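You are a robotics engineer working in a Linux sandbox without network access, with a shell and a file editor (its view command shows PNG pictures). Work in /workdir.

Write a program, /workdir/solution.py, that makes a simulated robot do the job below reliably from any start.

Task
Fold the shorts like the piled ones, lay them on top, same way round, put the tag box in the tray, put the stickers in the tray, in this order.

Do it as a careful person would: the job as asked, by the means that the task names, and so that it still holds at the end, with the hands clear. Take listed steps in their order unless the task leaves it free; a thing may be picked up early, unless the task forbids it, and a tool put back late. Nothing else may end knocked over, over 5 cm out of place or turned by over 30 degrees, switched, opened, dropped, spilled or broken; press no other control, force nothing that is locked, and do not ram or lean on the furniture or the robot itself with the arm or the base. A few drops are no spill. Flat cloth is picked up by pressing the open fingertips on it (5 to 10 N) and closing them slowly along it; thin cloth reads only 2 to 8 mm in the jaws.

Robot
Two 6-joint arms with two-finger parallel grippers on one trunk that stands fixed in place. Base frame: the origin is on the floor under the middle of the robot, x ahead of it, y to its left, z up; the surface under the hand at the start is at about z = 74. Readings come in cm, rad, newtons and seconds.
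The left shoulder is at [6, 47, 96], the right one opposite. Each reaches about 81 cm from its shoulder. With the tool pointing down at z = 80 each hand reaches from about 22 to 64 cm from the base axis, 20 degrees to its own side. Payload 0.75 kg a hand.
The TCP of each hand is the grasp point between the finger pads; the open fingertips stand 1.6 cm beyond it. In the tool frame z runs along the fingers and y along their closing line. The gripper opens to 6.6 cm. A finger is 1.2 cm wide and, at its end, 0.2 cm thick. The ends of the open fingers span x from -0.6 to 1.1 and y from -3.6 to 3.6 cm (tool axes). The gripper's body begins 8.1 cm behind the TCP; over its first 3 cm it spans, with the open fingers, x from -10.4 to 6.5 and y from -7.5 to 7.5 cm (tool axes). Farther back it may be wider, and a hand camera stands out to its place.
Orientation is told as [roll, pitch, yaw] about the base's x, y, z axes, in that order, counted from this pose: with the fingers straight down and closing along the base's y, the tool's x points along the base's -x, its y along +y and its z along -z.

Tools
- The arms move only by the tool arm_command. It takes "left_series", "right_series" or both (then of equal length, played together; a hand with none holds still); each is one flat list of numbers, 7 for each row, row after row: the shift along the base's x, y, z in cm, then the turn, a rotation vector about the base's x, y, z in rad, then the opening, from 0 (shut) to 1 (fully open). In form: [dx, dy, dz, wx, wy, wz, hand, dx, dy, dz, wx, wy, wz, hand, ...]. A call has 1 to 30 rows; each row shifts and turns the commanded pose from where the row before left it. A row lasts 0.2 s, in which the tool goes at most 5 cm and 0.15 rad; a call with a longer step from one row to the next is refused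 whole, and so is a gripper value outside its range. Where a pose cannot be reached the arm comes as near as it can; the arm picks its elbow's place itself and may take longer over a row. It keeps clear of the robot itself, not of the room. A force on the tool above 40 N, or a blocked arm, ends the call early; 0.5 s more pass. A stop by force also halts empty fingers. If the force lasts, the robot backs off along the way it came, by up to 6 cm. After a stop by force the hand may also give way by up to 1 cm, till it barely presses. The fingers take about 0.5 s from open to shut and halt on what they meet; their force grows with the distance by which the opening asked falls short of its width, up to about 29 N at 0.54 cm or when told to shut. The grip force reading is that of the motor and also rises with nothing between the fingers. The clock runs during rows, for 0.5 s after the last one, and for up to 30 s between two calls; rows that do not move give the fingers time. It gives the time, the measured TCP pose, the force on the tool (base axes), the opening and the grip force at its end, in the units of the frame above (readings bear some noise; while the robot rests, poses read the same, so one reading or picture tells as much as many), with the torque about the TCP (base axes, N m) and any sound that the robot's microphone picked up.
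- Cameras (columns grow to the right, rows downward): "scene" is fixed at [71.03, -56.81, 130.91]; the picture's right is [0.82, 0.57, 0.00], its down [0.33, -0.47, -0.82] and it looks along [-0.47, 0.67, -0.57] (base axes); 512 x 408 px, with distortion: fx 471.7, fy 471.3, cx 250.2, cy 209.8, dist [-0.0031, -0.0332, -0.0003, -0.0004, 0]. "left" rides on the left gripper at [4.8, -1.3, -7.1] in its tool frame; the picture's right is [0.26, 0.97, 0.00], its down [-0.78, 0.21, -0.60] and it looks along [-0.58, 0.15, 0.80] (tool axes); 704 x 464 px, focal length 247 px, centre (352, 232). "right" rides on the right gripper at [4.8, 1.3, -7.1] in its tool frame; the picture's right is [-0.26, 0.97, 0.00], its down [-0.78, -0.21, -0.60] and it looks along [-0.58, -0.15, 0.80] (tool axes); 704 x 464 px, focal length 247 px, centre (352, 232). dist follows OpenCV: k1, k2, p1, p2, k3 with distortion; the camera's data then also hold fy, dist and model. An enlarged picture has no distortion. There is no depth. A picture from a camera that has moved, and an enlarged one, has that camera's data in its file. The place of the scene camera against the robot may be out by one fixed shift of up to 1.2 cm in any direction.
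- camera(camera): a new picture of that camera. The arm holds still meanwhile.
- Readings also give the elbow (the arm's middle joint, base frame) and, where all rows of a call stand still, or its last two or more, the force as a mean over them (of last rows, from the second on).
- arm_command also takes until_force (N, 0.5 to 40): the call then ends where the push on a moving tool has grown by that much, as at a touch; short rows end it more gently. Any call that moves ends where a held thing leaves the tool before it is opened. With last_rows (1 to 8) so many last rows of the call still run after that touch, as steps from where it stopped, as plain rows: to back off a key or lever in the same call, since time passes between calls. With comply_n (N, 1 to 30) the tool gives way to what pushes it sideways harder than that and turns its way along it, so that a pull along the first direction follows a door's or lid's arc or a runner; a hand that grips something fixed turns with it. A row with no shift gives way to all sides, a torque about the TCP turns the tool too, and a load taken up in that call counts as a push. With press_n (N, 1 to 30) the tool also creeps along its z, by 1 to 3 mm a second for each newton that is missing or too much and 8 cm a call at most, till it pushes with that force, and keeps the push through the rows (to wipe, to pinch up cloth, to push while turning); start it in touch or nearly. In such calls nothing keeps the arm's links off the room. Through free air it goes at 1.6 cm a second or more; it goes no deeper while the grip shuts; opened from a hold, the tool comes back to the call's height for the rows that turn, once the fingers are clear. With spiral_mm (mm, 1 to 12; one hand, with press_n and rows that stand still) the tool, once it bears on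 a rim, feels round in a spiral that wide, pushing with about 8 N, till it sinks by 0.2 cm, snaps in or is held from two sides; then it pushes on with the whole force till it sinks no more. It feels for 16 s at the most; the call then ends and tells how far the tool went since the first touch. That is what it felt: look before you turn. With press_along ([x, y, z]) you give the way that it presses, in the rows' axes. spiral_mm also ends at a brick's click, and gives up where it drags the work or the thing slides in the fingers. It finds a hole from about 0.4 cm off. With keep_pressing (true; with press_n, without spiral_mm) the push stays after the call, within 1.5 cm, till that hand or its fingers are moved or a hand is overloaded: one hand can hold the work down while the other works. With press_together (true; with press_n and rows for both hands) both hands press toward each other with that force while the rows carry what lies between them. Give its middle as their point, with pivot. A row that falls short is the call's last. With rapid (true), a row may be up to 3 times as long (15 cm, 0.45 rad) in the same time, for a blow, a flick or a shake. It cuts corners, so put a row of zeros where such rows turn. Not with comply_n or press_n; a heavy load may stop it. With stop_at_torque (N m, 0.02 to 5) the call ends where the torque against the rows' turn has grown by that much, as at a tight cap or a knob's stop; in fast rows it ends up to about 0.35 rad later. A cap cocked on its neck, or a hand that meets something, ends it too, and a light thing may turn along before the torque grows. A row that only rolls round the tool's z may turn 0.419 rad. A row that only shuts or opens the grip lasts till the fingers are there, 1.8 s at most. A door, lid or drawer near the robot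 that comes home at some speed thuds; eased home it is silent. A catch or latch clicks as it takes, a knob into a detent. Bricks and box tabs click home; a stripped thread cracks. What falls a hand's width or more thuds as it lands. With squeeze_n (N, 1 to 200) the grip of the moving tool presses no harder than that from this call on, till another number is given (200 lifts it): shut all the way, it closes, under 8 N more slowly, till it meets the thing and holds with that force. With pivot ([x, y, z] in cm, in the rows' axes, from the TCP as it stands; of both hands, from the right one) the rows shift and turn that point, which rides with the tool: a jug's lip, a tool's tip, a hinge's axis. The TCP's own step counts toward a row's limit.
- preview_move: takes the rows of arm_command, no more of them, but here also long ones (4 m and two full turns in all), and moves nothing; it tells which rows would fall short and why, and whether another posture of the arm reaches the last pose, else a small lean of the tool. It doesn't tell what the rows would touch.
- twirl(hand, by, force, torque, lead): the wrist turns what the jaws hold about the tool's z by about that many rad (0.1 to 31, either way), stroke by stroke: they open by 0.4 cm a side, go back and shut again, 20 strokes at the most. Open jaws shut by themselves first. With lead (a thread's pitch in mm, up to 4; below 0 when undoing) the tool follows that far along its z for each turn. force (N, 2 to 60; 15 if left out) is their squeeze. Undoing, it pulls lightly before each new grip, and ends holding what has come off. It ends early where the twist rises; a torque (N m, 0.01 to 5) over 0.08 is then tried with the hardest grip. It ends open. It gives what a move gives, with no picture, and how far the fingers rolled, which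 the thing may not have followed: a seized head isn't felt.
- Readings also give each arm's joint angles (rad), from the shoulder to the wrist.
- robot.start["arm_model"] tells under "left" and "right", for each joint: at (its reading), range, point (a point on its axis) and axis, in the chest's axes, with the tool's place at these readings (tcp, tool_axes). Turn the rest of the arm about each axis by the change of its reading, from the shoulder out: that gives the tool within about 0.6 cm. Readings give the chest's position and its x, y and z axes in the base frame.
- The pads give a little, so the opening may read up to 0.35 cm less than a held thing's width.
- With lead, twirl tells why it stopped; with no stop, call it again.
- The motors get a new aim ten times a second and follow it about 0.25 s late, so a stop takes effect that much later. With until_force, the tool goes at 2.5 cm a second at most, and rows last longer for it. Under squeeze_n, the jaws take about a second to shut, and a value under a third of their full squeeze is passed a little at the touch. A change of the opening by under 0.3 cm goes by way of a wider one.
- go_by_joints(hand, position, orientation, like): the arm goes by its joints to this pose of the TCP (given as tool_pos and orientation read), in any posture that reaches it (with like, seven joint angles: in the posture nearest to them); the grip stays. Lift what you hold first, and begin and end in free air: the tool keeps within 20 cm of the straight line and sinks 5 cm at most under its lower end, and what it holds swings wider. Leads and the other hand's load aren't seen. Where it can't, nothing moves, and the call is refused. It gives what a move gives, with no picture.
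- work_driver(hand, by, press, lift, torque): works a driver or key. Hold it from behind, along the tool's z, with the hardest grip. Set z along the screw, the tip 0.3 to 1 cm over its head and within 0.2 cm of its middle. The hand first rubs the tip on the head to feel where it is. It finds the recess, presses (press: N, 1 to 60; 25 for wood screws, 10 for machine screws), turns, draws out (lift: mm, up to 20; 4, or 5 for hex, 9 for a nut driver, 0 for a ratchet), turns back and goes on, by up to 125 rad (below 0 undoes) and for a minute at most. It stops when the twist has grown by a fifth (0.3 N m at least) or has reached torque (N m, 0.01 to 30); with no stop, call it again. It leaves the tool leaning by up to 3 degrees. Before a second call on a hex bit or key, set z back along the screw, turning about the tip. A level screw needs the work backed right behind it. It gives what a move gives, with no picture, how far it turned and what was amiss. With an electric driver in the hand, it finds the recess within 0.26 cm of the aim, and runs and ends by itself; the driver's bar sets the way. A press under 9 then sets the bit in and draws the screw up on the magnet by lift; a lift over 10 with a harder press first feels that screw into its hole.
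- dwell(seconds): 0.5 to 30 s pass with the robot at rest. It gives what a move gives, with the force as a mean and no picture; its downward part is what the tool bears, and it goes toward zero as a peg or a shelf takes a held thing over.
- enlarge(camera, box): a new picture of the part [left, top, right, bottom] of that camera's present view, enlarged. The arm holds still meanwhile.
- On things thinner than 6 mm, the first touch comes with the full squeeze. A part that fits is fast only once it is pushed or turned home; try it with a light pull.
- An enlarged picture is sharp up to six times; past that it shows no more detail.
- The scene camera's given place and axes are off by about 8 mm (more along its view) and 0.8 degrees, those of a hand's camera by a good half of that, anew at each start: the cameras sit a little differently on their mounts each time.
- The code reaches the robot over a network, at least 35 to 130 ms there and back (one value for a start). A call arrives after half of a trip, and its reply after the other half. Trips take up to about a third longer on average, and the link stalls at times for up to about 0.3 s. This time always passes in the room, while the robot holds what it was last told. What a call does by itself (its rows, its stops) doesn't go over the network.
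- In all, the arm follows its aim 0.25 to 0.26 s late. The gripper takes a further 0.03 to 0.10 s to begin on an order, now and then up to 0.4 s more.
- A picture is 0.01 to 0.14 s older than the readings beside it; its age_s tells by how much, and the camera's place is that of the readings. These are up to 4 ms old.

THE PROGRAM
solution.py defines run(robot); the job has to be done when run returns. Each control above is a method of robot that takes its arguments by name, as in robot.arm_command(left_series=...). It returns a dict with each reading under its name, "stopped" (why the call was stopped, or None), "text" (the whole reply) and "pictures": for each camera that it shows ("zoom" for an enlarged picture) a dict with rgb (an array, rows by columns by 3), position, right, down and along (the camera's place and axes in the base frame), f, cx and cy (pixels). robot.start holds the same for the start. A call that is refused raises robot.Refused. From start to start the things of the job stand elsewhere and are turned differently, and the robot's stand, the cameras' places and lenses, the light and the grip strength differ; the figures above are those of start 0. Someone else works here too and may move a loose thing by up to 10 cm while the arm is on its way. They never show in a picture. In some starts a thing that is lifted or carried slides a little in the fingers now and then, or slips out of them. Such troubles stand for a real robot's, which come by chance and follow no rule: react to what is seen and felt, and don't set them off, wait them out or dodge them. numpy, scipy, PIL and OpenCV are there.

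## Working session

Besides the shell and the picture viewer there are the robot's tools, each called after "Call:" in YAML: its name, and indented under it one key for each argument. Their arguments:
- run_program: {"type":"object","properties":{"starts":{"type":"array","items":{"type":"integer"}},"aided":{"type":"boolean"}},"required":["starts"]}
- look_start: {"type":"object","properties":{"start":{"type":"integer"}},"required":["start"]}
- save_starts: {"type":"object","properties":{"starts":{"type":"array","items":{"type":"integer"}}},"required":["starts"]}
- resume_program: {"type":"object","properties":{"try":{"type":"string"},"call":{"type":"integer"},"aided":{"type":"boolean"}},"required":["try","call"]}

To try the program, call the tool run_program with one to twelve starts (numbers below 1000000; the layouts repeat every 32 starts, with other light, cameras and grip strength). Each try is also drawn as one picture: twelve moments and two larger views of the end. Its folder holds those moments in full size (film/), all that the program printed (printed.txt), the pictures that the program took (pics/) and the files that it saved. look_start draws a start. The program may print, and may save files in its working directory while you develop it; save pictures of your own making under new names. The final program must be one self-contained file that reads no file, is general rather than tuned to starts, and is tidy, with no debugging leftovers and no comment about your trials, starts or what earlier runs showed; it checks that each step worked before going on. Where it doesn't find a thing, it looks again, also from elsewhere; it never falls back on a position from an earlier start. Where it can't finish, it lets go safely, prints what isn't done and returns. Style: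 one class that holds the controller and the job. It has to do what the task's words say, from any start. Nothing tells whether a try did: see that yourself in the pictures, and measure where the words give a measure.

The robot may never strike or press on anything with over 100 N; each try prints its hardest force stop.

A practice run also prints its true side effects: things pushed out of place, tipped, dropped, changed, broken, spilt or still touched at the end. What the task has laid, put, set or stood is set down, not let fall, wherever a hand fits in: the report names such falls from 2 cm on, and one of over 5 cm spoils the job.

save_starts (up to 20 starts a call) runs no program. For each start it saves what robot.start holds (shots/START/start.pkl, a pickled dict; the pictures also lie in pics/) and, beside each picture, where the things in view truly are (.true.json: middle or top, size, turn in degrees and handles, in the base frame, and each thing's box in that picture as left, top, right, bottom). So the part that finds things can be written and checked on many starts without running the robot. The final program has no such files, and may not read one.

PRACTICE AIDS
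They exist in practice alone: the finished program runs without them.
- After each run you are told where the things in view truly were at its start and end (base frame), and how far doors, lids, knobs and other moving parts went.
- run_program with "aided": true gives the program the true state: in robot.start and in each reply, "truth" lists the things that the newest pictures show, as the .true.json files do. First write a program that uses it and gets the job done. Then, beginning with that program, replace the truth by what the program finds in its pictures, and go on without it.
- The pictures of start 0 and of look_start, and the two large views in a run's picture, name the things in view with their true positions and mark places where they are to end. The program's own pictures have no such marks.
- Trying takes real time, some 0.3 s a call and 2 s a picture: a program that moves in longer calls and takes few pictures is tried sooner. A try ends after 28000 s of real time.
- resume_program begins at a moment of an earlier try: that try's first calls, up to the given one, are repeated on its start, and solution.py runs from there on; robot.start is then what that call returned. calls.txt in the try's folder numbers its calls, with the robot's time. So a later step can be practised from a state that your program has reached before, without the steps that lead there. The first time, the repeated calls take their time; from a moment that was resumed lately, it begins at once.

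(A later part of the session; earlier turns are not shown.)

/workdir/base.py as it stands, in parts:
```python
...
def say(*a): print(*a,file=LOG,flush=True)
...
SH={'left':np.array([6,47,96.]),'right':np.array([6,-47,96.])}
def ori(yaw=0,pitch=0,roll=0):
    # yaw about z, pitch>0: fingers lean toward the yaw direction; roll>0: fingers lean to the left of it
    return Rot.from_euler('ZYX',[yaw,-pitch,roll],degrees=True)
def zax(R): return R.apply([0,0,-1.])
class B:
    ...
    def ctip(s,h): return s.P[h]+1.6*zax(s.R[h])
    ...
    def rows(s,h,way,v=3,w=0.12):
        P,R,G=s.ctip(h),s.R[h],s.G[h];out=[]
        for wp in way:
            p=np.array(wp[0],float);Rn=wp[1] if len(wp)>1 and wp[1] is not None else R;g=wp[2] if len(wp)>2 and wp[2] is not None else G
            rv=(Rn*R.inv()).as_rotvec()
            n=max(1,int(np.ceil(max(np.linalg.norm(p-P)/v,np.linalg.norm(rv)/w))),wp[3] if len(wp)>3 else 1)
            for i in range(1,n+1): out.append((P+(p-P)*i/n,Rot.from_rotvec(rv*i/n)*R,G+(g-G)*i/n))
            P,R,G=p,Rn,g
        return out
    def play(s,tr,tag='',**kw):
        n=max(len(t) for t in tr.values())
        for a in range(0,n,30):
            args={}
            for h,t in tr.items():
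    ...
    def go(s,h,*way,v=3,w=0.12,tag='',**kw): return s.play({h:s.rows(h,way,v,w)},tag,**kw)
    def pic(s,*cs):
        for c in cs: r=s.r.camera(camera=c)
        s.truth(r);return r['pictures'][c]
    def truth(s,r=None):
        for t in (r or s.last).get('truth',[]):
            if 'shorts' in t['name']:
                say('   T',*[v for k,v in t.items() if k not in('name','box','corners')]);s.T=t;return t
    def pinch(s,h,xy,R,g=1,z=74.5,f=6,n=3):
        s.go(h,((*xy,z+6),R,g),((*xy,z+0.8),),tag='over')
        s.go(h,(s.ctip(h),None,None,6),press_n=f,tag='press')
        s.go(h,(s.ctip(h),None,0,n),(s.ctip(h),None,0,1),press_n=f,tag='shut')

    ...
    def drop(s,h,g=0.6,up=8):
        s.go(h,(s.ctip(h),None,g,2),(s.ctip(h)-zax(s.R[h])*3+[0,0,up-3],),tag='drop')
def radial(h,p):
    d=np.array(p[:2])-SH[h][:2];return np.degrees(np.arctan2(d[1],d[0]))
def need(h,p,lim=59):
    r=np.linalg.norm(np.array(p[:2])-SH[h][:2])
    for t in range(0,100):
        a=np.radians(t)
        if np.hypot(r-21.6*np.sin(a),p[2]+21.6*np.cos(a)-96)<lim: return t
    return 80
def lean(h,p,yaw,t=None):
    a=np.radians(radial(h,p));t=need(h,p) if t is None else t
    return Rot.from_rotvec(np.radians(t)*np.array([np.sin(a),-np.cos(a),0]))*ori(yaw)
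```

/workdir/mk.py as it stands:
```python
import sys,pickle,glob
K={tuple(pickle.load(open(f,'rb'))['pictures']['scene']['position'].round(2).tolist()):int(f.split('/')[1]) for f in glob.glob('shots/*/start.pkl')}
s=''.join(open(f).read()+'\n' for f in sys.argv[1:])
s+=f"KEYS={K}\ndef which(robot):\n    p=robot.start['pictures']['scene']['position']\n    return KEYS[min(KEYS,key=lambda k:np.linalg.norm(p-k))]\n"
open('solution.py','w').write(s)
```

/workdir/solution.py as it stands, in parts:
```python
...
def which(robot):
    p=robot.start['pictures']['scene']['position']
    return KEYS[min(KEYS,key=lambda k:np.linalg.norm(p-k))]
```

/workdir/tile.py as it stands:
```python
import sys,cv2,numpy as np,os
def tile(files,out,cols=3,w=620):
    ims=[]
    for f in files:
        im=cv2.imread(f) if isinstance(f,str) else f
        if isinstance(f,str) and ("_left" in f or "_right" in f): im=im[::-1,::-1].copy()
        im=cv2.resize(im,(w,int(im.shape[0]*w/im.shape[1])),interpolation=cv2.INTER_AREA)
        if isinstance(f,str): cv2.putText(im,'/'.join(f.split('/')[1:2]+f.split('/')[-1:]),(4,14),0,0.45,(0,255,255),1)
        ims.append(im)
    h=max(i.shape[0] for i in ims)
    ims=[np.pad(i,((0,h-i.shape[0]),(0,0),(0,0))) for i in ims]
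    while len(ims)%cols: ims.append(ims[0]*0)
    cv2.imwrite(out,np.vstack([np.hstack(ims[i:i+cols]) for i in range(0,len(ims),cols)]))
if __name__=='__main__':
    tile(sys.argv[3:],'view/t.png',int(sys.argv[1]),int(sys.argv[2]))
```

View /workdir/view/t.png

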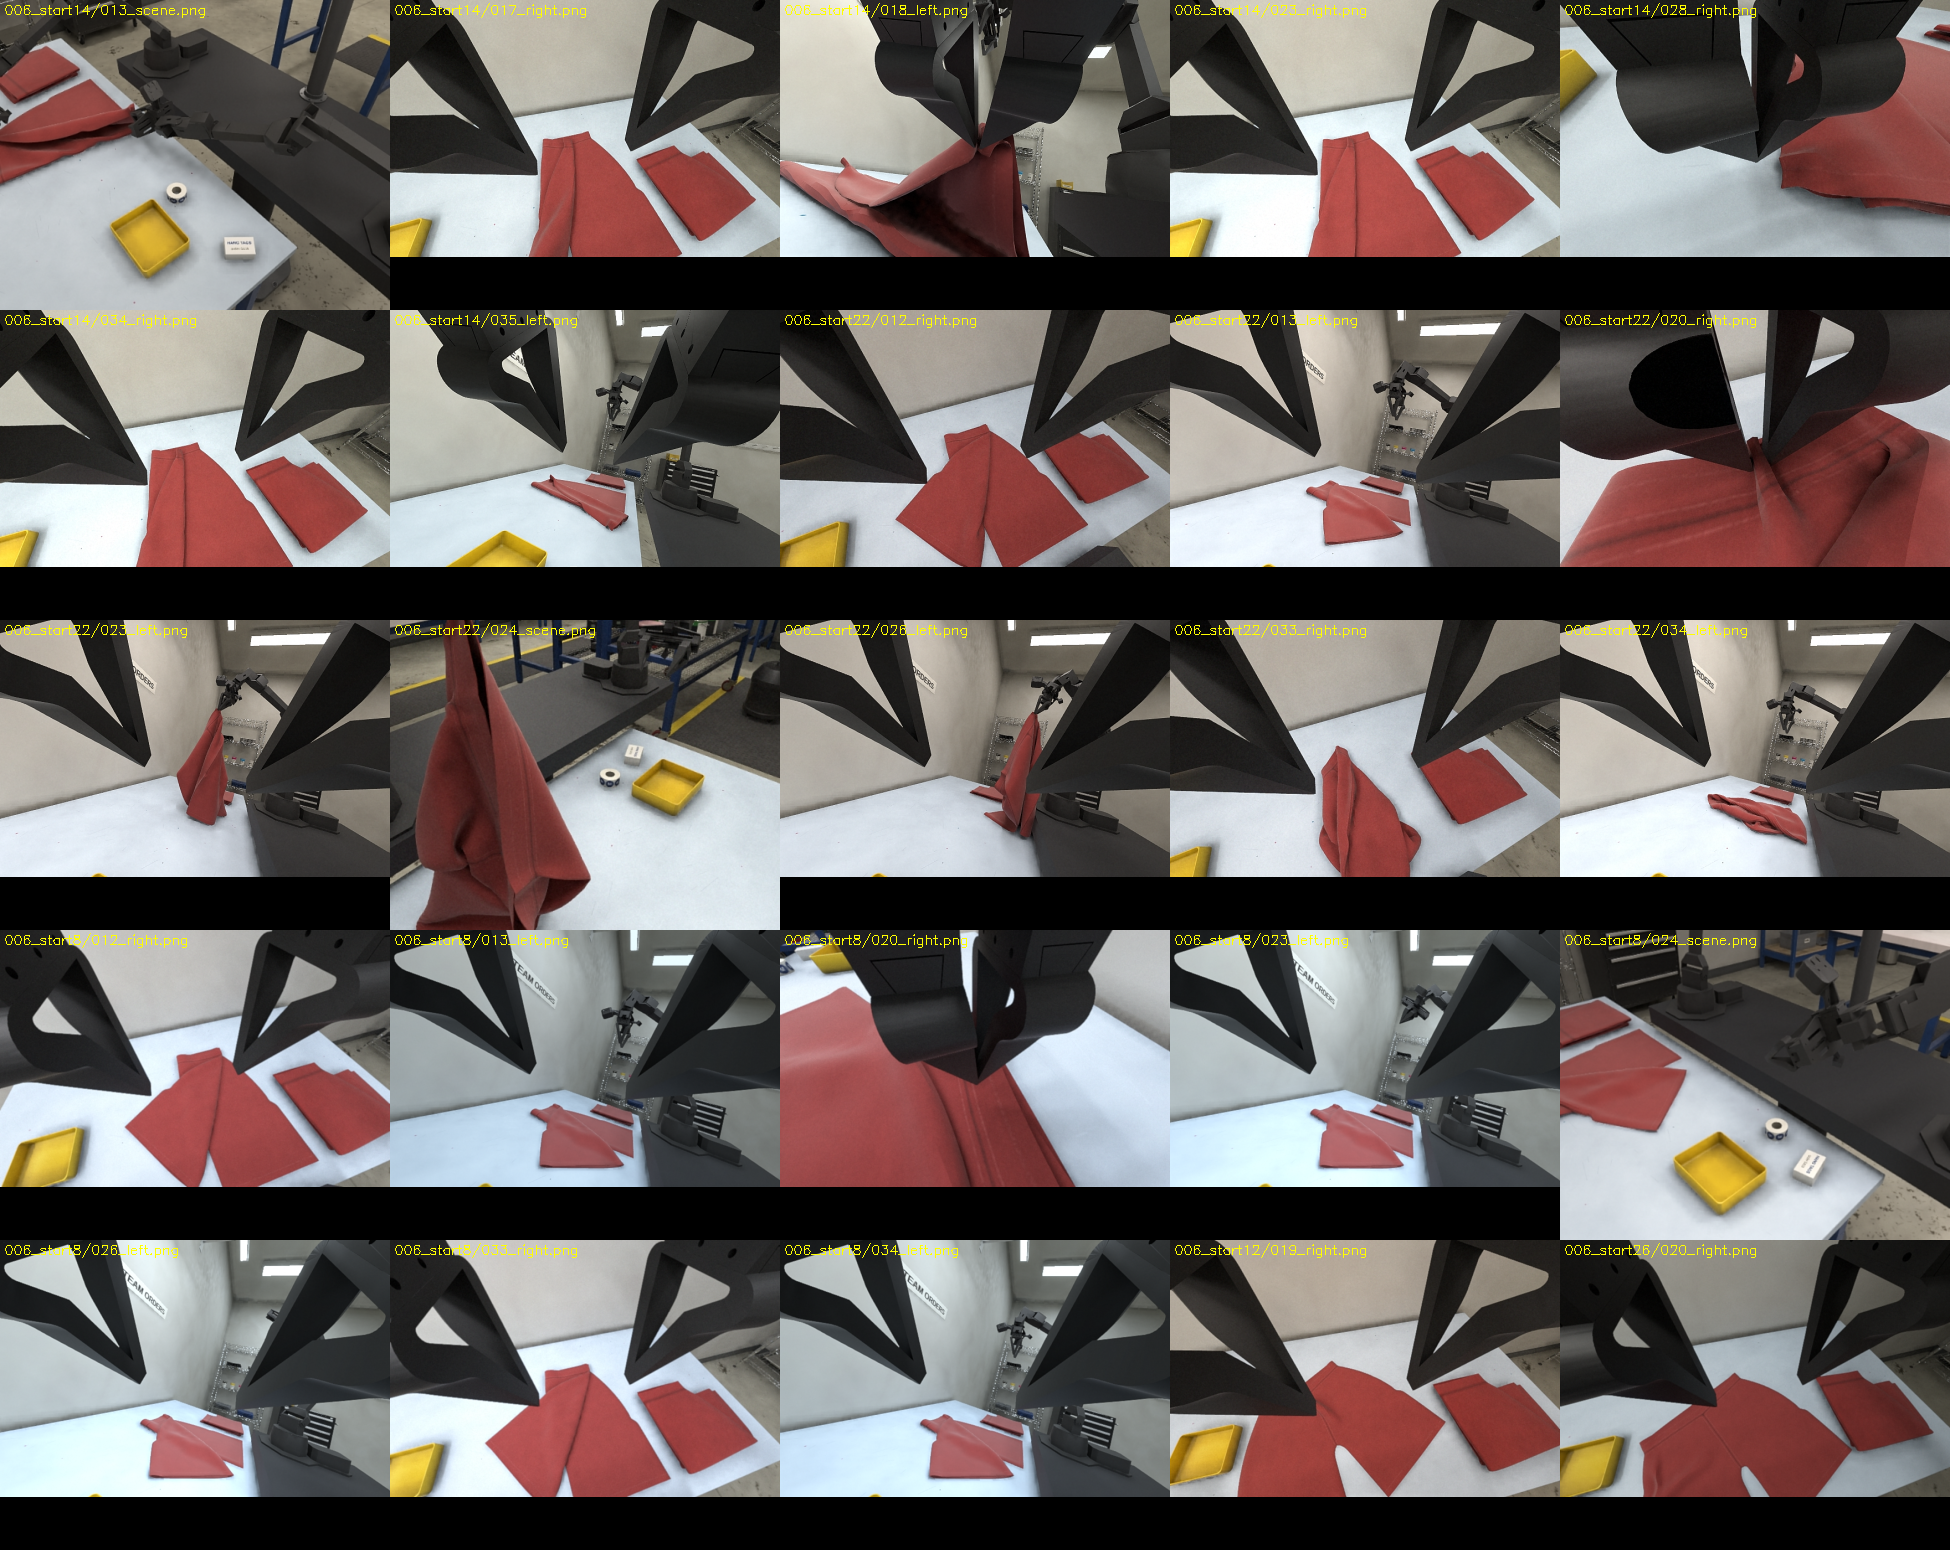

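```bash
cd /workdir; python3 - <<'E'
s=open('base.py').read()
a=s.index('def need');b=s.index('def lean')
s=s[:a]+'''def ok(h,p,R,m=0.06):
    z=zax(R);w=np.array(p)-21.6*z-SH[h];r=np.hypot(*w[:2]);d=np.linalg.norm(w)
    if d>59.8: return False
    up=np.arctan2(w[2],r)+np.arccos((30.58**2+d*d-900)/(2*30.58*d))
    if np.pi/2-up-0.196>1.2217-m: return False
    e=30.58*np.array([*(w[:2]/r*np.cos(up)),np.sin(up)])
    return np.arccos((w-e)@z/30)<2.199-m
def need(h,p):
    for t in range(0,60):
        if ok(h,p,ori(radial(h,p),t)): return t
    return 50
'''+s[b:]
s+='''
def arc(p,q,hgt,n=20,bulge=(0,0,0)):
    return [p+(q-p)*(1-np.cos(a))/2+(np.array([0,0,hgt])+bulge)*np.sin(a) for a in np.linspace(0,np.pi,n+1)[1:]]
'''
open('base.py','w').write(s)
E
cat > e3.py <<'E'
def run(robot):
    b=B(robot);T=b.truth();x0=T['own_corners'][0][0];yc=T['neck'][1];k=which(robot);h='right'
    W=lambda u,v,z=0:np.array([x0+u,yc+v,74.5+z])
    C=lambda i:np.array(b.T['own_corners'][i])
    b.go('left',((32,15,102),ori(-75,35)),v=4)
    def look(): b.look(x0+6,yc-3,119)
    def unit(v): v=np.array([v[0],v[1],0]);return v/np.linalg.norm(v)
    if k in(8,22):
        p=W(45.5,18.3);R=ori(15,need(h,p)+3)
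        b.go(h,(p+[-5,0,12],R,0.6),v=4)
        b.pinch(h,p[:2],R,g=0.6)
        b.go(h,*[(q,) for q in arc(p,W(46.5,-19,1.5),15,bulge=(-2,0,0))],tag='arc')
        b.drop(h);look()
        e=unit(C(3)-C(0));n=np.array([e[1],-e[0],0]);p=C(0)+2*e+1.3*n;yaw=np.degrees(np.arctan2(e[1],e[0]))
        b.go(h,(p+[0,0,12],ori(yaw),0.6),v=4);b.pinch(h,p[:2],ori(yaw),g=0.6)
        A=arc(p,C(1)+[1.5,0.5,1.5],24 if k==8 else 13)
        way=[(q,ori(yaw+(14-yaw)*(i+1)/20)) for i,q in enumerate(A)]
        b.go(h,*way[:10]);b.pic('left');b.go(h,*way[10:])
        b.drop(h);look();b.pic('left')
    else:
        p=W(2,30);b.go(h,(p+[0,0,12],ori(-14),0.6),v=4);b.pinch(h,p[:2],ori(-14),g=0.6)
        A=arc(p,W(2,-30.5,1.5),{16:26,14:11,26:22}[k],bulge=(16 if k==26 else 0,0,0))
        way=[(q,ori(-14+28*(i+1)/20)) for i,q in enumerate(A)]
        b.go(h,*way[:10]);b.pic('left');b.go(h,*way[10:])
        b.drop(h);look();b.pic('left')
        e=unit(C(3)-C(0));n=np.array([e[1],-e[0],0]);yaw=np.degrees(np.arctan2(e[1],e[0]));p=C(3)-2*e
        b.go(h,(p+[-3,0,12],ori(yaw,20),0.6),v=4);b.pinch(h,p[:2],ori(yaw,20),g=0.6);b.pic('right')
        A=arc(b.ctip(h),C(2)+[-2,0.5,1.5],14)
        b.go(h,*[(q,ori(yaw-yaw*(i+1)/20,22)) for i,q in enumerate(A)])
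        b.drop(h);look();b.pic('left')
E
python3 mk.py base.py e3.py
```

```text
(no output)
```

Call:
run_program:
  starts: [8,22,16,14,26]
  aided: true

```text
start 8: the program ran to its end; ended at 48 s after 20 calls; force stops 0; side effects: none; picture: runs/007_start8/film.png
truly, at the start (base frame, cm): red shorts middle [43.8, -33.0, 74.3], its own corners (two of the hem, then the upper outer ends) [[20.0, -1.3, 74.6], [20.0, -64.7, 74.6], [68.0, -52.8, 74.7], [67.9, -13.5, 75.1]], the middle of its top edge [68.0, -33.0, 74.2], 100% lying open; tag box middle [28.0, 23.1, 75.4], turned 15.0 degrees; order tray top [43.0, 11.0, 74.4], turned -90.0 degrees; stickers middle [24.3, 9.8, 75.3], turned -157.0 degrees; tray middle [43.0, 11.0, 76.0], turned -90.0 degrees
truly, at the end (base frame, cm): red shorts middle [45.1, -46.8, 74.6], its own corners (two of the hem, then the upper outer ends) [[23.0, -61.4, 76.5], [21.5, -63.6, 74.2], [69.5, -52.1, 74.4], [67.5, -52.4, 77.4]], the middle of its top edge [69.0, -33.8, 76.3], 49% lying open; tag box middle [28.0, 23.1, 75.4], turned 15.0 degrees; order tray top [43.0, 11.0, 74.4], turned -90.0 degrees; stickers middle [24.3, 9.8, 75.3], turned -157.0 degrees; tray middle [43.0, 11.0, 76.0], turned -90.0 degrees

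start 22: the program ran to its end; ended at 47 s after 20 calls; force stops 0; side effects: none; picture: runs/007_start22/film.png
truly, at the start (base frame, cm): red shorts middle [43.8, -33.0, 74.3], its own corners (two of the hem, then the upper outer ends) [[20.0, -1.3, 74.6], [20.0, -64.7, 74.6], [68.0, -52.8, 74.7], [67.9, -13.5, 75.1]], the middle of its top edge [68.0, -33.0, 74.2], 100% lying open; tag box middle [27.6, 18.5, 75.4], turned -67.0 degrees; order tray top [43.0, 11.0, 74.4], turned -90.0 degrees; stickers middle [28.9, 4.6, 75.3], turned 87.0 degrees; tray middle [43.0, 11.0, 76.0], turned -90.0 degrees
truly, at the end (base frame, cm): red shorts middle [45.2, -46.4, 74.6], its own corners (two of the hem, then the upper outer ends) [[22.3, -63.5, 75.9], [21.5, -63.8, 74.2], [69.4, -51.9, 74.4], [68.3, -51.6, 76.4]], the middle of its top edge [69.2, -32.8, 75.5], 50% lying open; tag box middle [27.6, 18.5, 75.4], turned -67.0 degrees; order tray top [43.0, 11.0, 74.4], turned -90.0 degrees; stickers middle [28.9, 4.6, 75.3], turned 87.0 degrees; tray middle [43.0, 11.0, 76.0], turned -90.0 degrees

start 16: the program ran to its end; ended at 48 s after 22 calls; force stops 0; side effects: none; picture: runs/007_start16/film.png
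truly, at the start (base frame, cm): red shorts middle [43.8, -33.0, 74.3], its own corners (two of the hem, then the upper outer ends) [[20.0, -1.3, 74.6], [20.0, -64.7, 74.6], [68.0, -52.8, 74.7], [67.9, -13.5, 75.1]], the middle of its top edge [68.0, -33.0, 74.2], 100% lying open; tag box middle [38.2, 24.6, 75.4], turned -177.0 degrees; order tray top [43.0, 11.0, 74.4], turned -90.0 degrees; stickers middle [23.7, 16.9, 75.3], turned 84.0 degrees; tray middle [43.0, 11.0, 76.0], turned -90.0 degrees
truly, at the end (base frame, cm): red shorts middle [43.8, -33.0, 74.2], its own corners (two of the hem, then the upper outer ends) [[20.0, -1.2, 74.4], [20.0, -64.8, 74.4], [68.0, -52.9, 74.5], [67.9, -13.5, 74.9]], the middle of its top edge [68.0, -33.0, 74.2], 100% lying open; tag box middle [38.2, 24.6, 75.4], turned -177.0 degrees; order tray top [43.0, 11.0, 74.4], turned -90.0 degrees; stickers middle [23.7, 16.9, 75.3], turned 84.0 degrees; tray middle [43.0, 11.0, 76.0], turned -90.0 degrees

start 14: the program ran to its end; ended at 51 s after 22 calls; force stops 0; side effects: none; picture: runs/007_start14/film.png
truly, at the start (base frame, cm): red shorts middle [48.8, -38.0, 74.3], its own corners (two of the hem, then the upper outer ends) [[25.0, -6.3, 74.6], [25.0, -69.7, 74.6], [73.0, -57.8, 74.7], [72.9, -18.5, 75.1]], the middle of its top edge [73.0, -38.0, 74.2], 100% lying open; tag box middle [33.0, 21.7, 75.4], turned 142.0 degrees; order tray top [48.0, 6.0, 74.4], turned -90.0 degrees; stickers middle [34.6, -0.9, 75.3], turned 122.0 degrees; tray middle [48.0, 6.0, 76.0], turned -90.0 degrees
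truly, at the end (base frame, cm): red shorts middle [49.7, -52.8, 74.6], its own corners (two of the hem, then the upper outer ends) [[27.8, -65.2, 76.2], [25.8, -73.8, 74.2], [73.6, -62.2, 74.5], [71.5, -55.7, 77.1]], the middle of its top edge [73.6, -42.5, 74.2], 57% lying open; tag box middle [33.0, 21.7, 75.4], turned 142.0 degrees; order tray top [48.0, 6.0, 74.4], turned -90.0 degrees; stickers middle [34.6, -0.9, 75.3], turned 122.0 degrees; tray middle [48.0, 6.0, 76.0], turned -90.0 degrees

start 26: the program ran to its end; ended at 49 s after 22 calls; force stops 0; side effects: none; picture: runs/007_start26/film.png
truly, at the start (base frame, cm): red shorts middle [48.8, -38.0, 74.3], its own corners (two of the hem, then the upper outer ends) [[25.0, -6.3, 74.6], [25.0, -69.7, 74.6], [73.0, -57.8, 74.7], [72.9, -18.5, 75.1]], the middle of its top edge [73.0, -38.0, 74.2], 100% lying open; tag box middle [34.4, 12.5, 75.4], turned 113.0 degrees; order tray top [48.0, 6.0, 74.4], turned -90.0 degrees; stickers middle [32.5, 2.0, 75.3], turned 33.0 degrees; tray middle [48.0, 6.0, 76.0], turned -90.0 degrees
truly, at the end (base frame, cm): red shorts middle [49.1, -54.0, 74.6], its own corners (two of the hem, then the upper outer ends) [[27.0, -69.9, 75.5], [22.8, -69.1, 74.3], [71.6, -62.5, 74.4], [71.1, -60.5, 76.7]], the middle of its top edge [73.7, -43.1, 74.8], 52% lying open; tag box middle [34.4, 12.5, 75.4], turned 113.0 degrees; order tray top [48.0, 6.0, 74.4], turned -90.0 degrees; stickers middle [32.5, 2.0, 75.3], turned 33.0 degrees; tray middle [48.0, 6.0, 76.0], turned -90.0 degrees
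```

```bash
cd /workdir; grep -E "shut|reach" runs/007*/log.txt | cut -c1-200;  python3 tile.py 5 390 $(for s in 8 22 16 14 26; do ls runs/007_start$s/pics/*.png | grep -v -E "000_"; done)
```

```text
runs/007_start14/log.txt:14.6 shut r tip [27.24 -7.96 74.4 ] cmd [27.   -8.   74.45] F [1.1, 0.8, 8.3] w 0.44 g 4.4 
runs/007_start14/log.txt:40.6 shut r tip [ 65.77 -45.16  74.68] cmd [ 65.78 -45.42  74.76] F [-6.4, -0.1, 9.6] w 0.55 g 5.5 
runs/007_start16/log.txt:7.5 press r tip [21.83 -2.91 74.83] cmd [22.  -3.  75.3] F [0.4, 0.8, 2.3] w 3.96 g 0.1  right hand out of reach, approached as far as the arm can: row 4 (row 4: the arm would
runs/007_start16/log.txt:14.3 shut r tip [21.81 -2.95 74.69] cmd [21.83 -2.91 74.83] F [-1.5, -5.5, 5.9] w 1.28 g 0.1  right hand out of reach, approached as far as the arm can: row 2 (row 2: the arm 
runs/007_start16/log.txt:32.3  r tip [ 60.65 -14.22  88.25] cmd [ 62.96 -13.    86.9 ] F [-4.8, -3.4, 0.2] w 4.0 g 0.0  right hand out of reach, approached as far as the arm can: row 14 (row 14: the a
runs/007_start16/log.txt:33.1 over r tip [ 60.64 -14.22  87.89] cmd [ 65.96 -13.    75.3 ] F [-3.6, -3.9, 1.7] w 4.0 g 0.1  right hand out of reach, approached as far as the arm can: row 1 (row 1: the
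runs/007_start16/log.txt:36.6 shut r tip [ 61.23 -14.26  85.33] cmd [ 60.64 -14.22  86.03] F [-2.3, -1.4, 1.9] w 0.0 g 17.3 
runs/007_start22/log.txt:10.7 shut r tip [ 66.15 -14.42  74.83] cmd [ 65.5 -14.7  74.9] F [-12.1, -8.1, 8.9] w 0.24 g 22.6 
runs/007_start22/log.txt:34.0 shut r tip [ 47.45 -12.04  74.22] cmd [ 46.73 -12.48  74.21] F [-1.9, -2.1, 8.2] w 0.38 g 6.1 
runs/007_start26/log.txt:11.1 shut r tip [27.34 -8.01 74.07] cmd [27.   -8.   74.06] F [1.4, -0.8, 8.4] w 0.45 g 20.2 
runs/007_start26/log.txt:38.9 shut r tip [ 70.43 -54.34  74.95] cmd [ 70.22 -54.57  74.9 ] F [-4.4, 0.3, 7.9] w 0.8 g 14.4 
runs/007_start8/log.txt:10.8 shut r tip [ 66.41 -14.36  74.55] cmd [ 65.5  -14.7   74.61] F [-13.1, -8.0, 9.5] w 0.22 g 31.9 
runs/007_start8/log.txt:33.4 shut r tip [ 49.44 -12.42  74.14] cmd [ 48.43 -12.57  74.18] F [-2.1, -1.7, 9.2] w 0.7 g 12.5 
```

View /workdir/view/t.png

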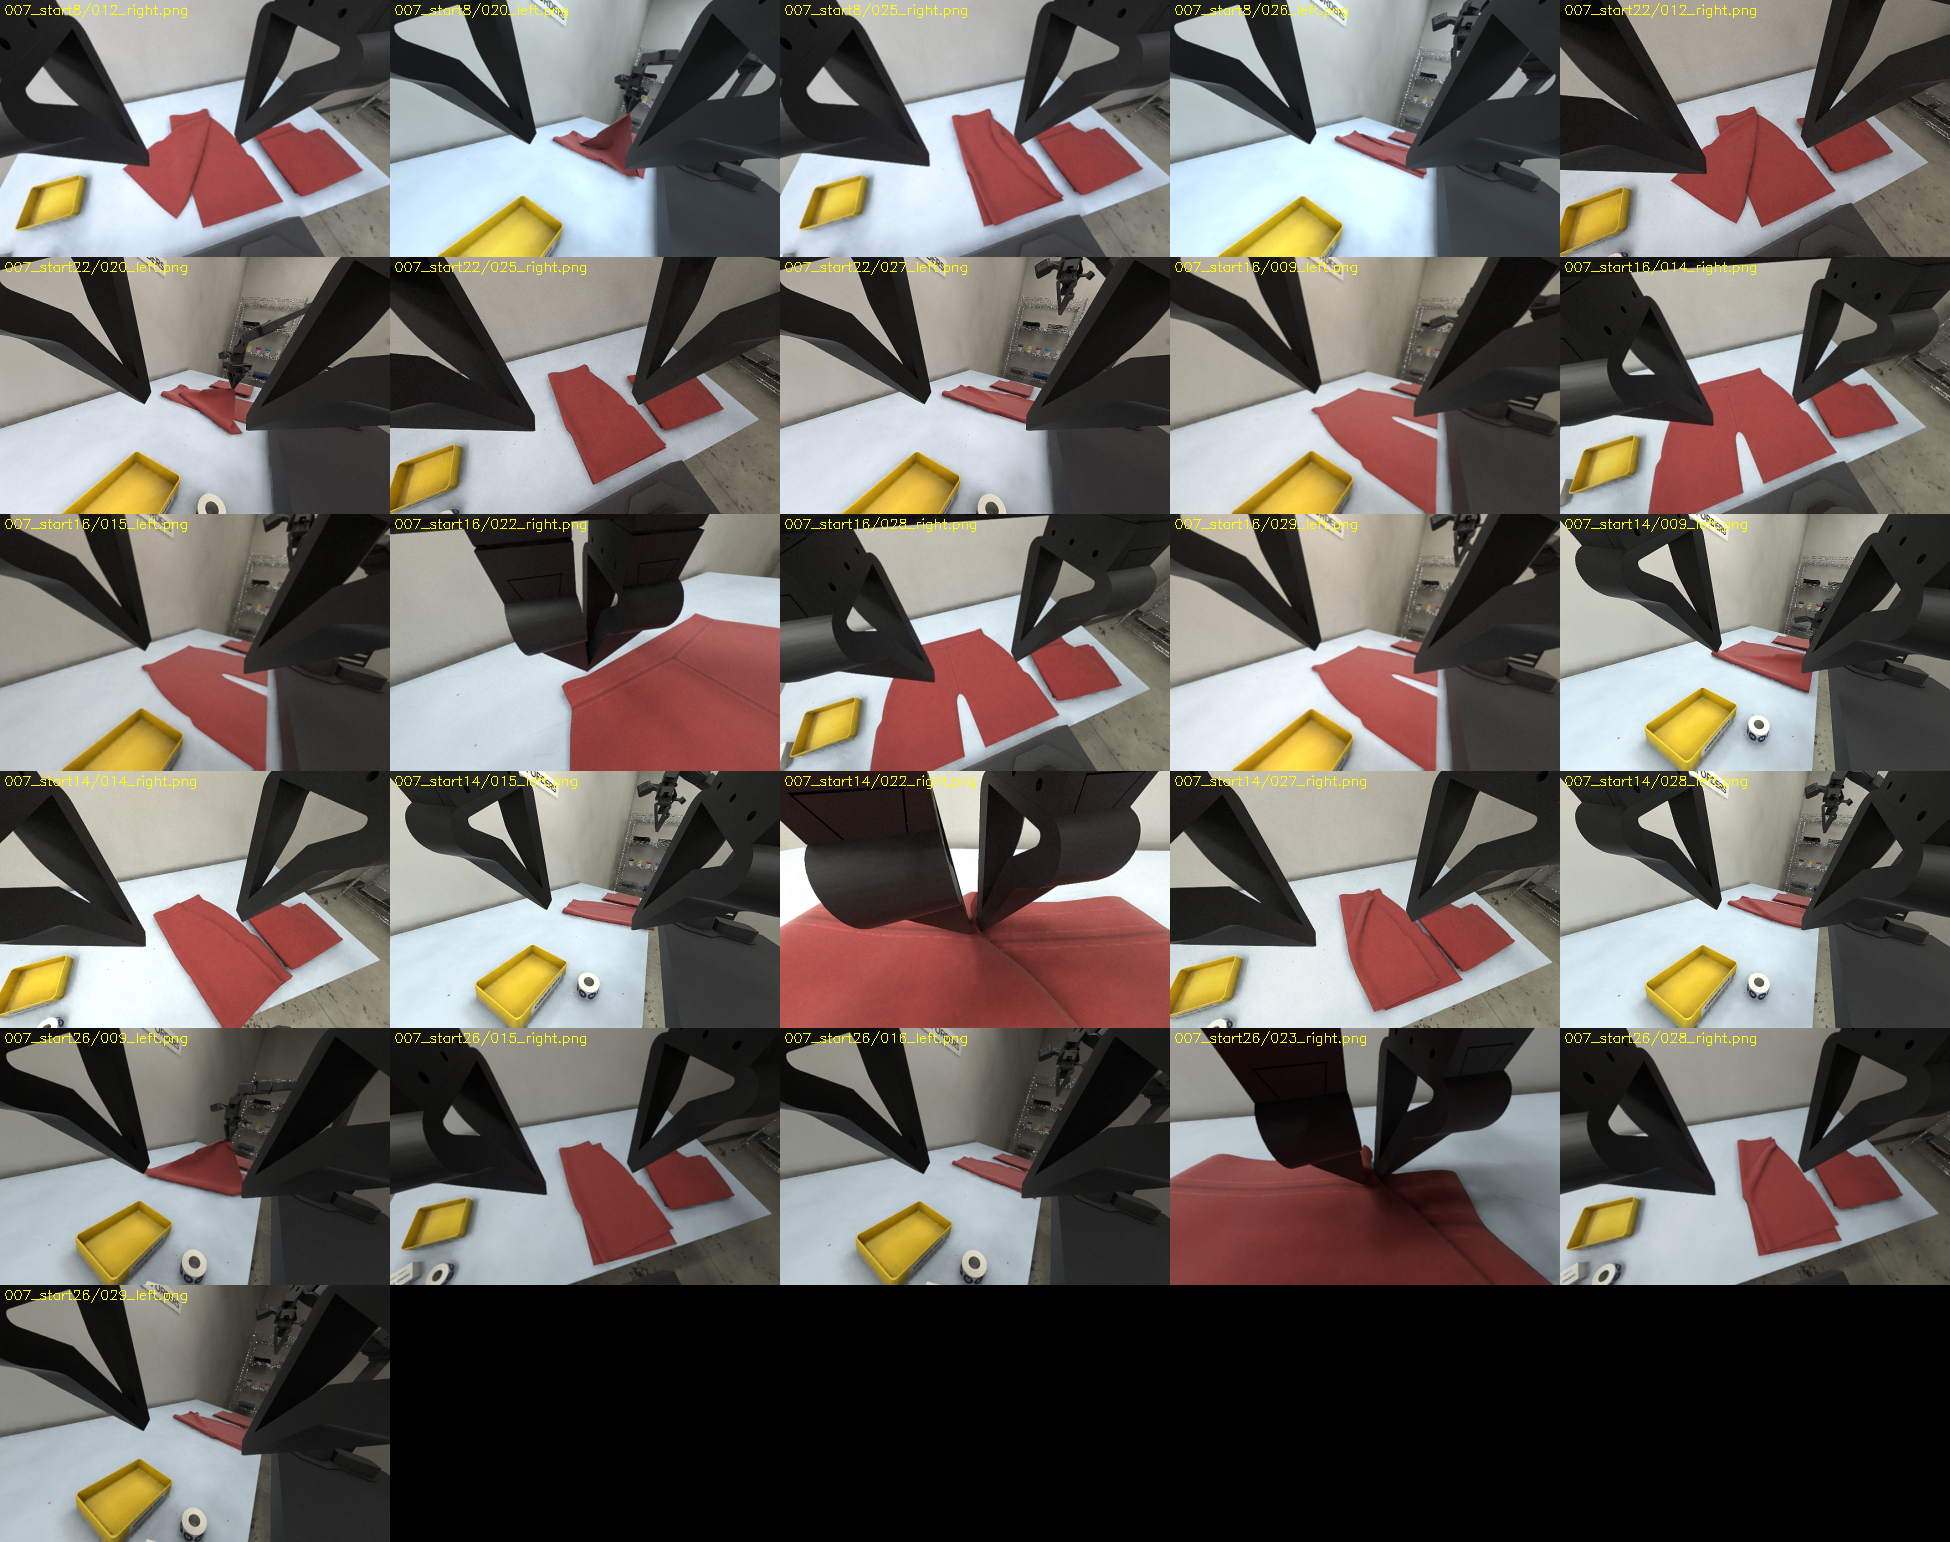

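```bash
cd /workdir; tail -4 runs/007_start22/calls.txt; grep reach runs/007_start16/log.txt | head -1 | cut -c100-400; cat > e4.py <<'E'
def run(robot):
    b=B(robot);x0=21.5;yc=-33;h='right'
    W=lambda u,v,z=0:np.array([x0+u,yc+v,74.5+z])
    b.go('left',((50,5,98),ori(-85,45)),v=4)
    p=W(20.5,-14);R=ori(90)
    b.go(h,(p+[0,0,12],R,1),v=4);b.pinch(h,p[:2],R,g=1,z=75,f=10)
    b.pic('right','left')
    for z in(8,18,31):
        b.go(h,(p+[0,0,z],),v=1.5);b.pic('left','scene')
    b.go(h,(p+[24,0,31],),v=1.5);b.pic('left')
    b.go(h,(p+[22,0,26],),(p+[16,0,17],),(p+[-3,0,2],),v=1.5);b.pic('left')
    b.drop(h);b.look(x0+18,yc-12,112);b.pic('left')
E
python3 mk.py base.py e4.py
```

```text
17 43.5 s arm_command
18 46.5 s arm_command
19 46.6 s camera
20 46.7 s camera
 out of reach, approached as far as the arm can: row 4 (row 4: the arm would meet the robot's body; short by 0.0 cm and 0.0 rad)
```

Call:
resume_program:
  try: "007_start22"
  call: 19
  aided: true

```text
start 22: the program ran to its end; ended at 73 s after 24 calls; force stops 0; side effects: none; picture: runs/008_start22/film.png
truly, at the start (base frame, cm): red shorts middle [43.8, -33.0, 74.3], its own corners (two of the hem, then the upper outer ends) [[20.0, -1.3, 74.6], [20.0, -64.7, 74.6], [68.0, -52.8, 74.7], [67.9, -13.5, 75.1]], the middle of its top edge [68.0, -33.0, 74.2], 100% lying open; tag box middle [27.6, 18.5, 75.4], turned -67.0 degrees; order tray top [43.0, 11.0, 74.4], turned -90.0 degrees; stickers middle [28.9, 4.6, 75.3], turned 87.0 degrees; tray middle [43.0, 11.0, 76.0], turned -90.0 degrees
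truly, at the end (base frame, cm): red shorts middle [57.9, -46.7, 76.8], its own corners (two of the hem, then the upper outer ends) [[50.9, -57.9, 74.1], [56.6, -54.4, 74.1], [54.7, -53.6, 74.1], [61.4, -54.8, 74.5]], the middle of its top edge [64.6, -38.6, 74.1], 17% lying open; tag box middle [27.6, 18.5, 75.4], turned -67.0 degrees; order tray top [43.0, 11.0, 74.4], turned -90.0 degrees; stickers middle [28.9, 4.6, 75.3], turned 87.0 degrees; tray middle [43.0, 11.0, 76.0], turned -90.0 degrees
```

```bash
cd /workdir; d=$(ls -d runs/* | tail -1); cut -c1-200 $d/log.txt | grep -v " T ";  python3 tile.py 4 480 $(ls $d/pics/*.png | tail -12)
```

```text
48.4  l tip [49.66  5.18 97.76] cmd [50.  5. 98.] F [-8.7, 3.6, -1.2] w 6.59 g 0.1 
51.8  r tip [ 41.44 -46.79  86.67] cmd [ 42.  -47.   86.5] F [-4.3, -0.4, -0.4] w 6.59 g 0.0 
53.1 over r tip [ 41.86 -46.9   76.13] cmd [ 42.  -47.   75.8] F [0.6, 0.5, 3.0] w 6.59 g 0.1 
54.9 press r tip [ 42.18 -46.84  74.37] cmd [ 42.  -47.   75.8] F [-2.5, -1.1, 20.1] w 6.59 g 0.2 
57.5 shut r tip [ 42.21 -46.81  74.4 ] cmd [ 42.   -47.    74.37] F [0.5, -1.4, 13.6] w 0.81 g 22.0 
59.4  r tip [ 41.05 -46.77  80.75] cmd [ 42.  -47.   82.5] F [0.2, -0.3, -6.1] w 0.81 g 21.5 
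61.5  r tip [ 41.25 -46.78  90.77] cmd [ 42.  -47.   92.5] F [1.8, -0.2, -6.3] w 0.78 g 21.1 
64.0  r tip [ 41.87 -46.72 103.51] cmd [ 42.  -47.  105.5] F [0.6, 0.5, -6.9] w 0.78 g 21.3 
67.0  r tip [ 58.02 -46.76 104.16] cmd [ 66.  -47.  105.5] F [-6.3, 0.5, -4.6] w 0.78 g 20.4  right hand out of reach, approached as far as the arm can: row 11 (row 11: the arm is stretched; short by 
67.8  r tip [ 58.19 -46.79 104.08] cmd [ 39.  -47.   76.5] F [-2.4, -0.3, -1.3] w 0.78 g 20.4  right hand out of reach, approached as far as the arm can: row 1 (row 1: the arm is stretched; short by 1
69.4 drop r tip [ 58.2  -46.81 104.11] cmd [ 58.28 -46.83 112.08] F [-0.1, 1.0, 0.4] w 4.0 g 0.1  right hand out of reach, approached as far as the arm can: row 3 (row 3: the arm is stretched; short b
72.8 look r tip [ 39.76 -45.01 112.27] cmd [ 39.5 -45.  112. ] F [8.3, 0.9, 4.3] w 6.4 g 0.1 
```

View /workdir/view/t.png

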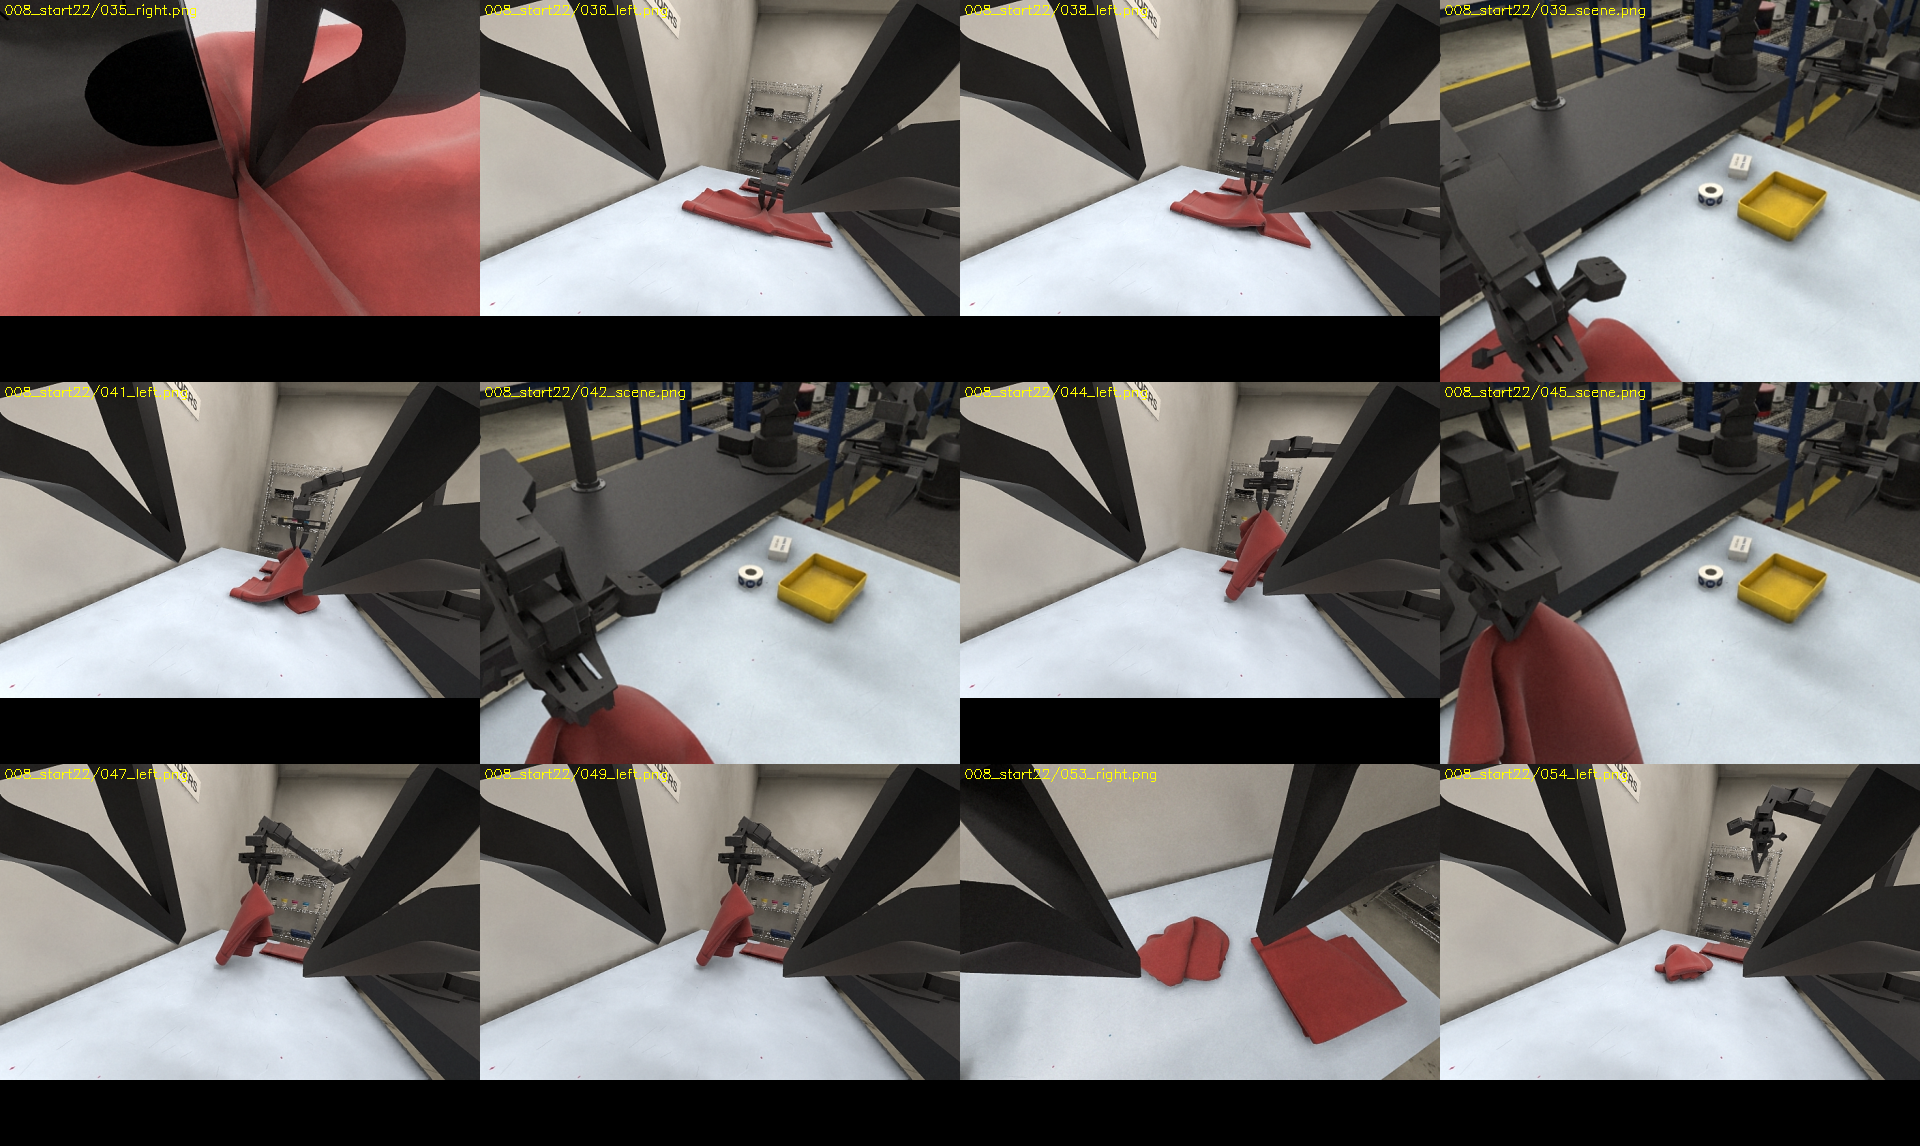

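```bash
cd /workdir; python3 - <<'E'
s=open('base.py').read()
s=s.replace('''            P,R,G=p,Rn,g
        return out''','''            P,R,G=p,Rn,g
        fine=[];P,R,G=s.ctip(h),s.R[h],s.G[h]
        for p,Rn,g in out:
            Rn=fit(h,p,Rn);rv=(Rn*R.inv()).as_rotvec();n=int(np.linalg.norm(rv)/0.145)+1
            fine+=[(P+(p-P)*i/n,Rot.from_rotvec(rv*i/n)*R,G+(g-G)*i/n) for i in range(1,n+1)];P,R,G=p,Rn,g
        return fine''')
s+='''
def fit(h,p,R):
    a=np.radians(radial(h,p))
    for t in range(0,75):
        Q=Rot.from_rotvec(np.radians(t)*np.array([np.sin(a),-np.cos(a),0]))*R
        if ok(h,p,Q): return Q
    say('NOFIT',p);return R
def unit(v): v=np.array([v[0],v[1],0]);return v/np.linalg.norm(v)
def deg(e): return np.degrees(np.arctan2(e[1],e[0]))
'''
open('base.py','w').write(s)
E
cat > e5.py <<'E'
def run(robot):
    b=B(robot);T=b.truth();x0=T['own_corners'][0][0];yc=T['neck'][1];k=which(robot);h='right'
    W=lambda u,v,z=0:np.array([x0+u,yc+v,74.5+z])
    u,hg={0:(6,6),3:(6,11),4:(12,4),5:(12,8),6:(12,12),7:(18,4),10:(18,8),11:(18,12),12:(24,4),13:(24,8)}[k]
    v=np.interp(u,[0,17,20,24],[31.7,30,28.7,28.2])-1.6
    b.go('left',((32,35,102),ori(-65,25)),v=4)
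    p=W(u,-v);b.go(h,(p+[0,0,12],ori(7),0.55),v=4);b.pinch(h,p[:2],ori(7),g=0.55)
    way=[(W(u,-v+3,hg*0.6),),(W(u,-v+10,hg),),(W(u,v-12,hg),ori(0)),(W(u,v-3,hg*0.6+0.6),ori(0)),(W(u,v+1,1.5),ori(0))]
    b.go(h,*way,v=2)
    b.drop(h);b.look(x0+8,yc+16,115);b.pic('left')
E
python3 mk.py base.py e5.py
```

```text
(no output)
```

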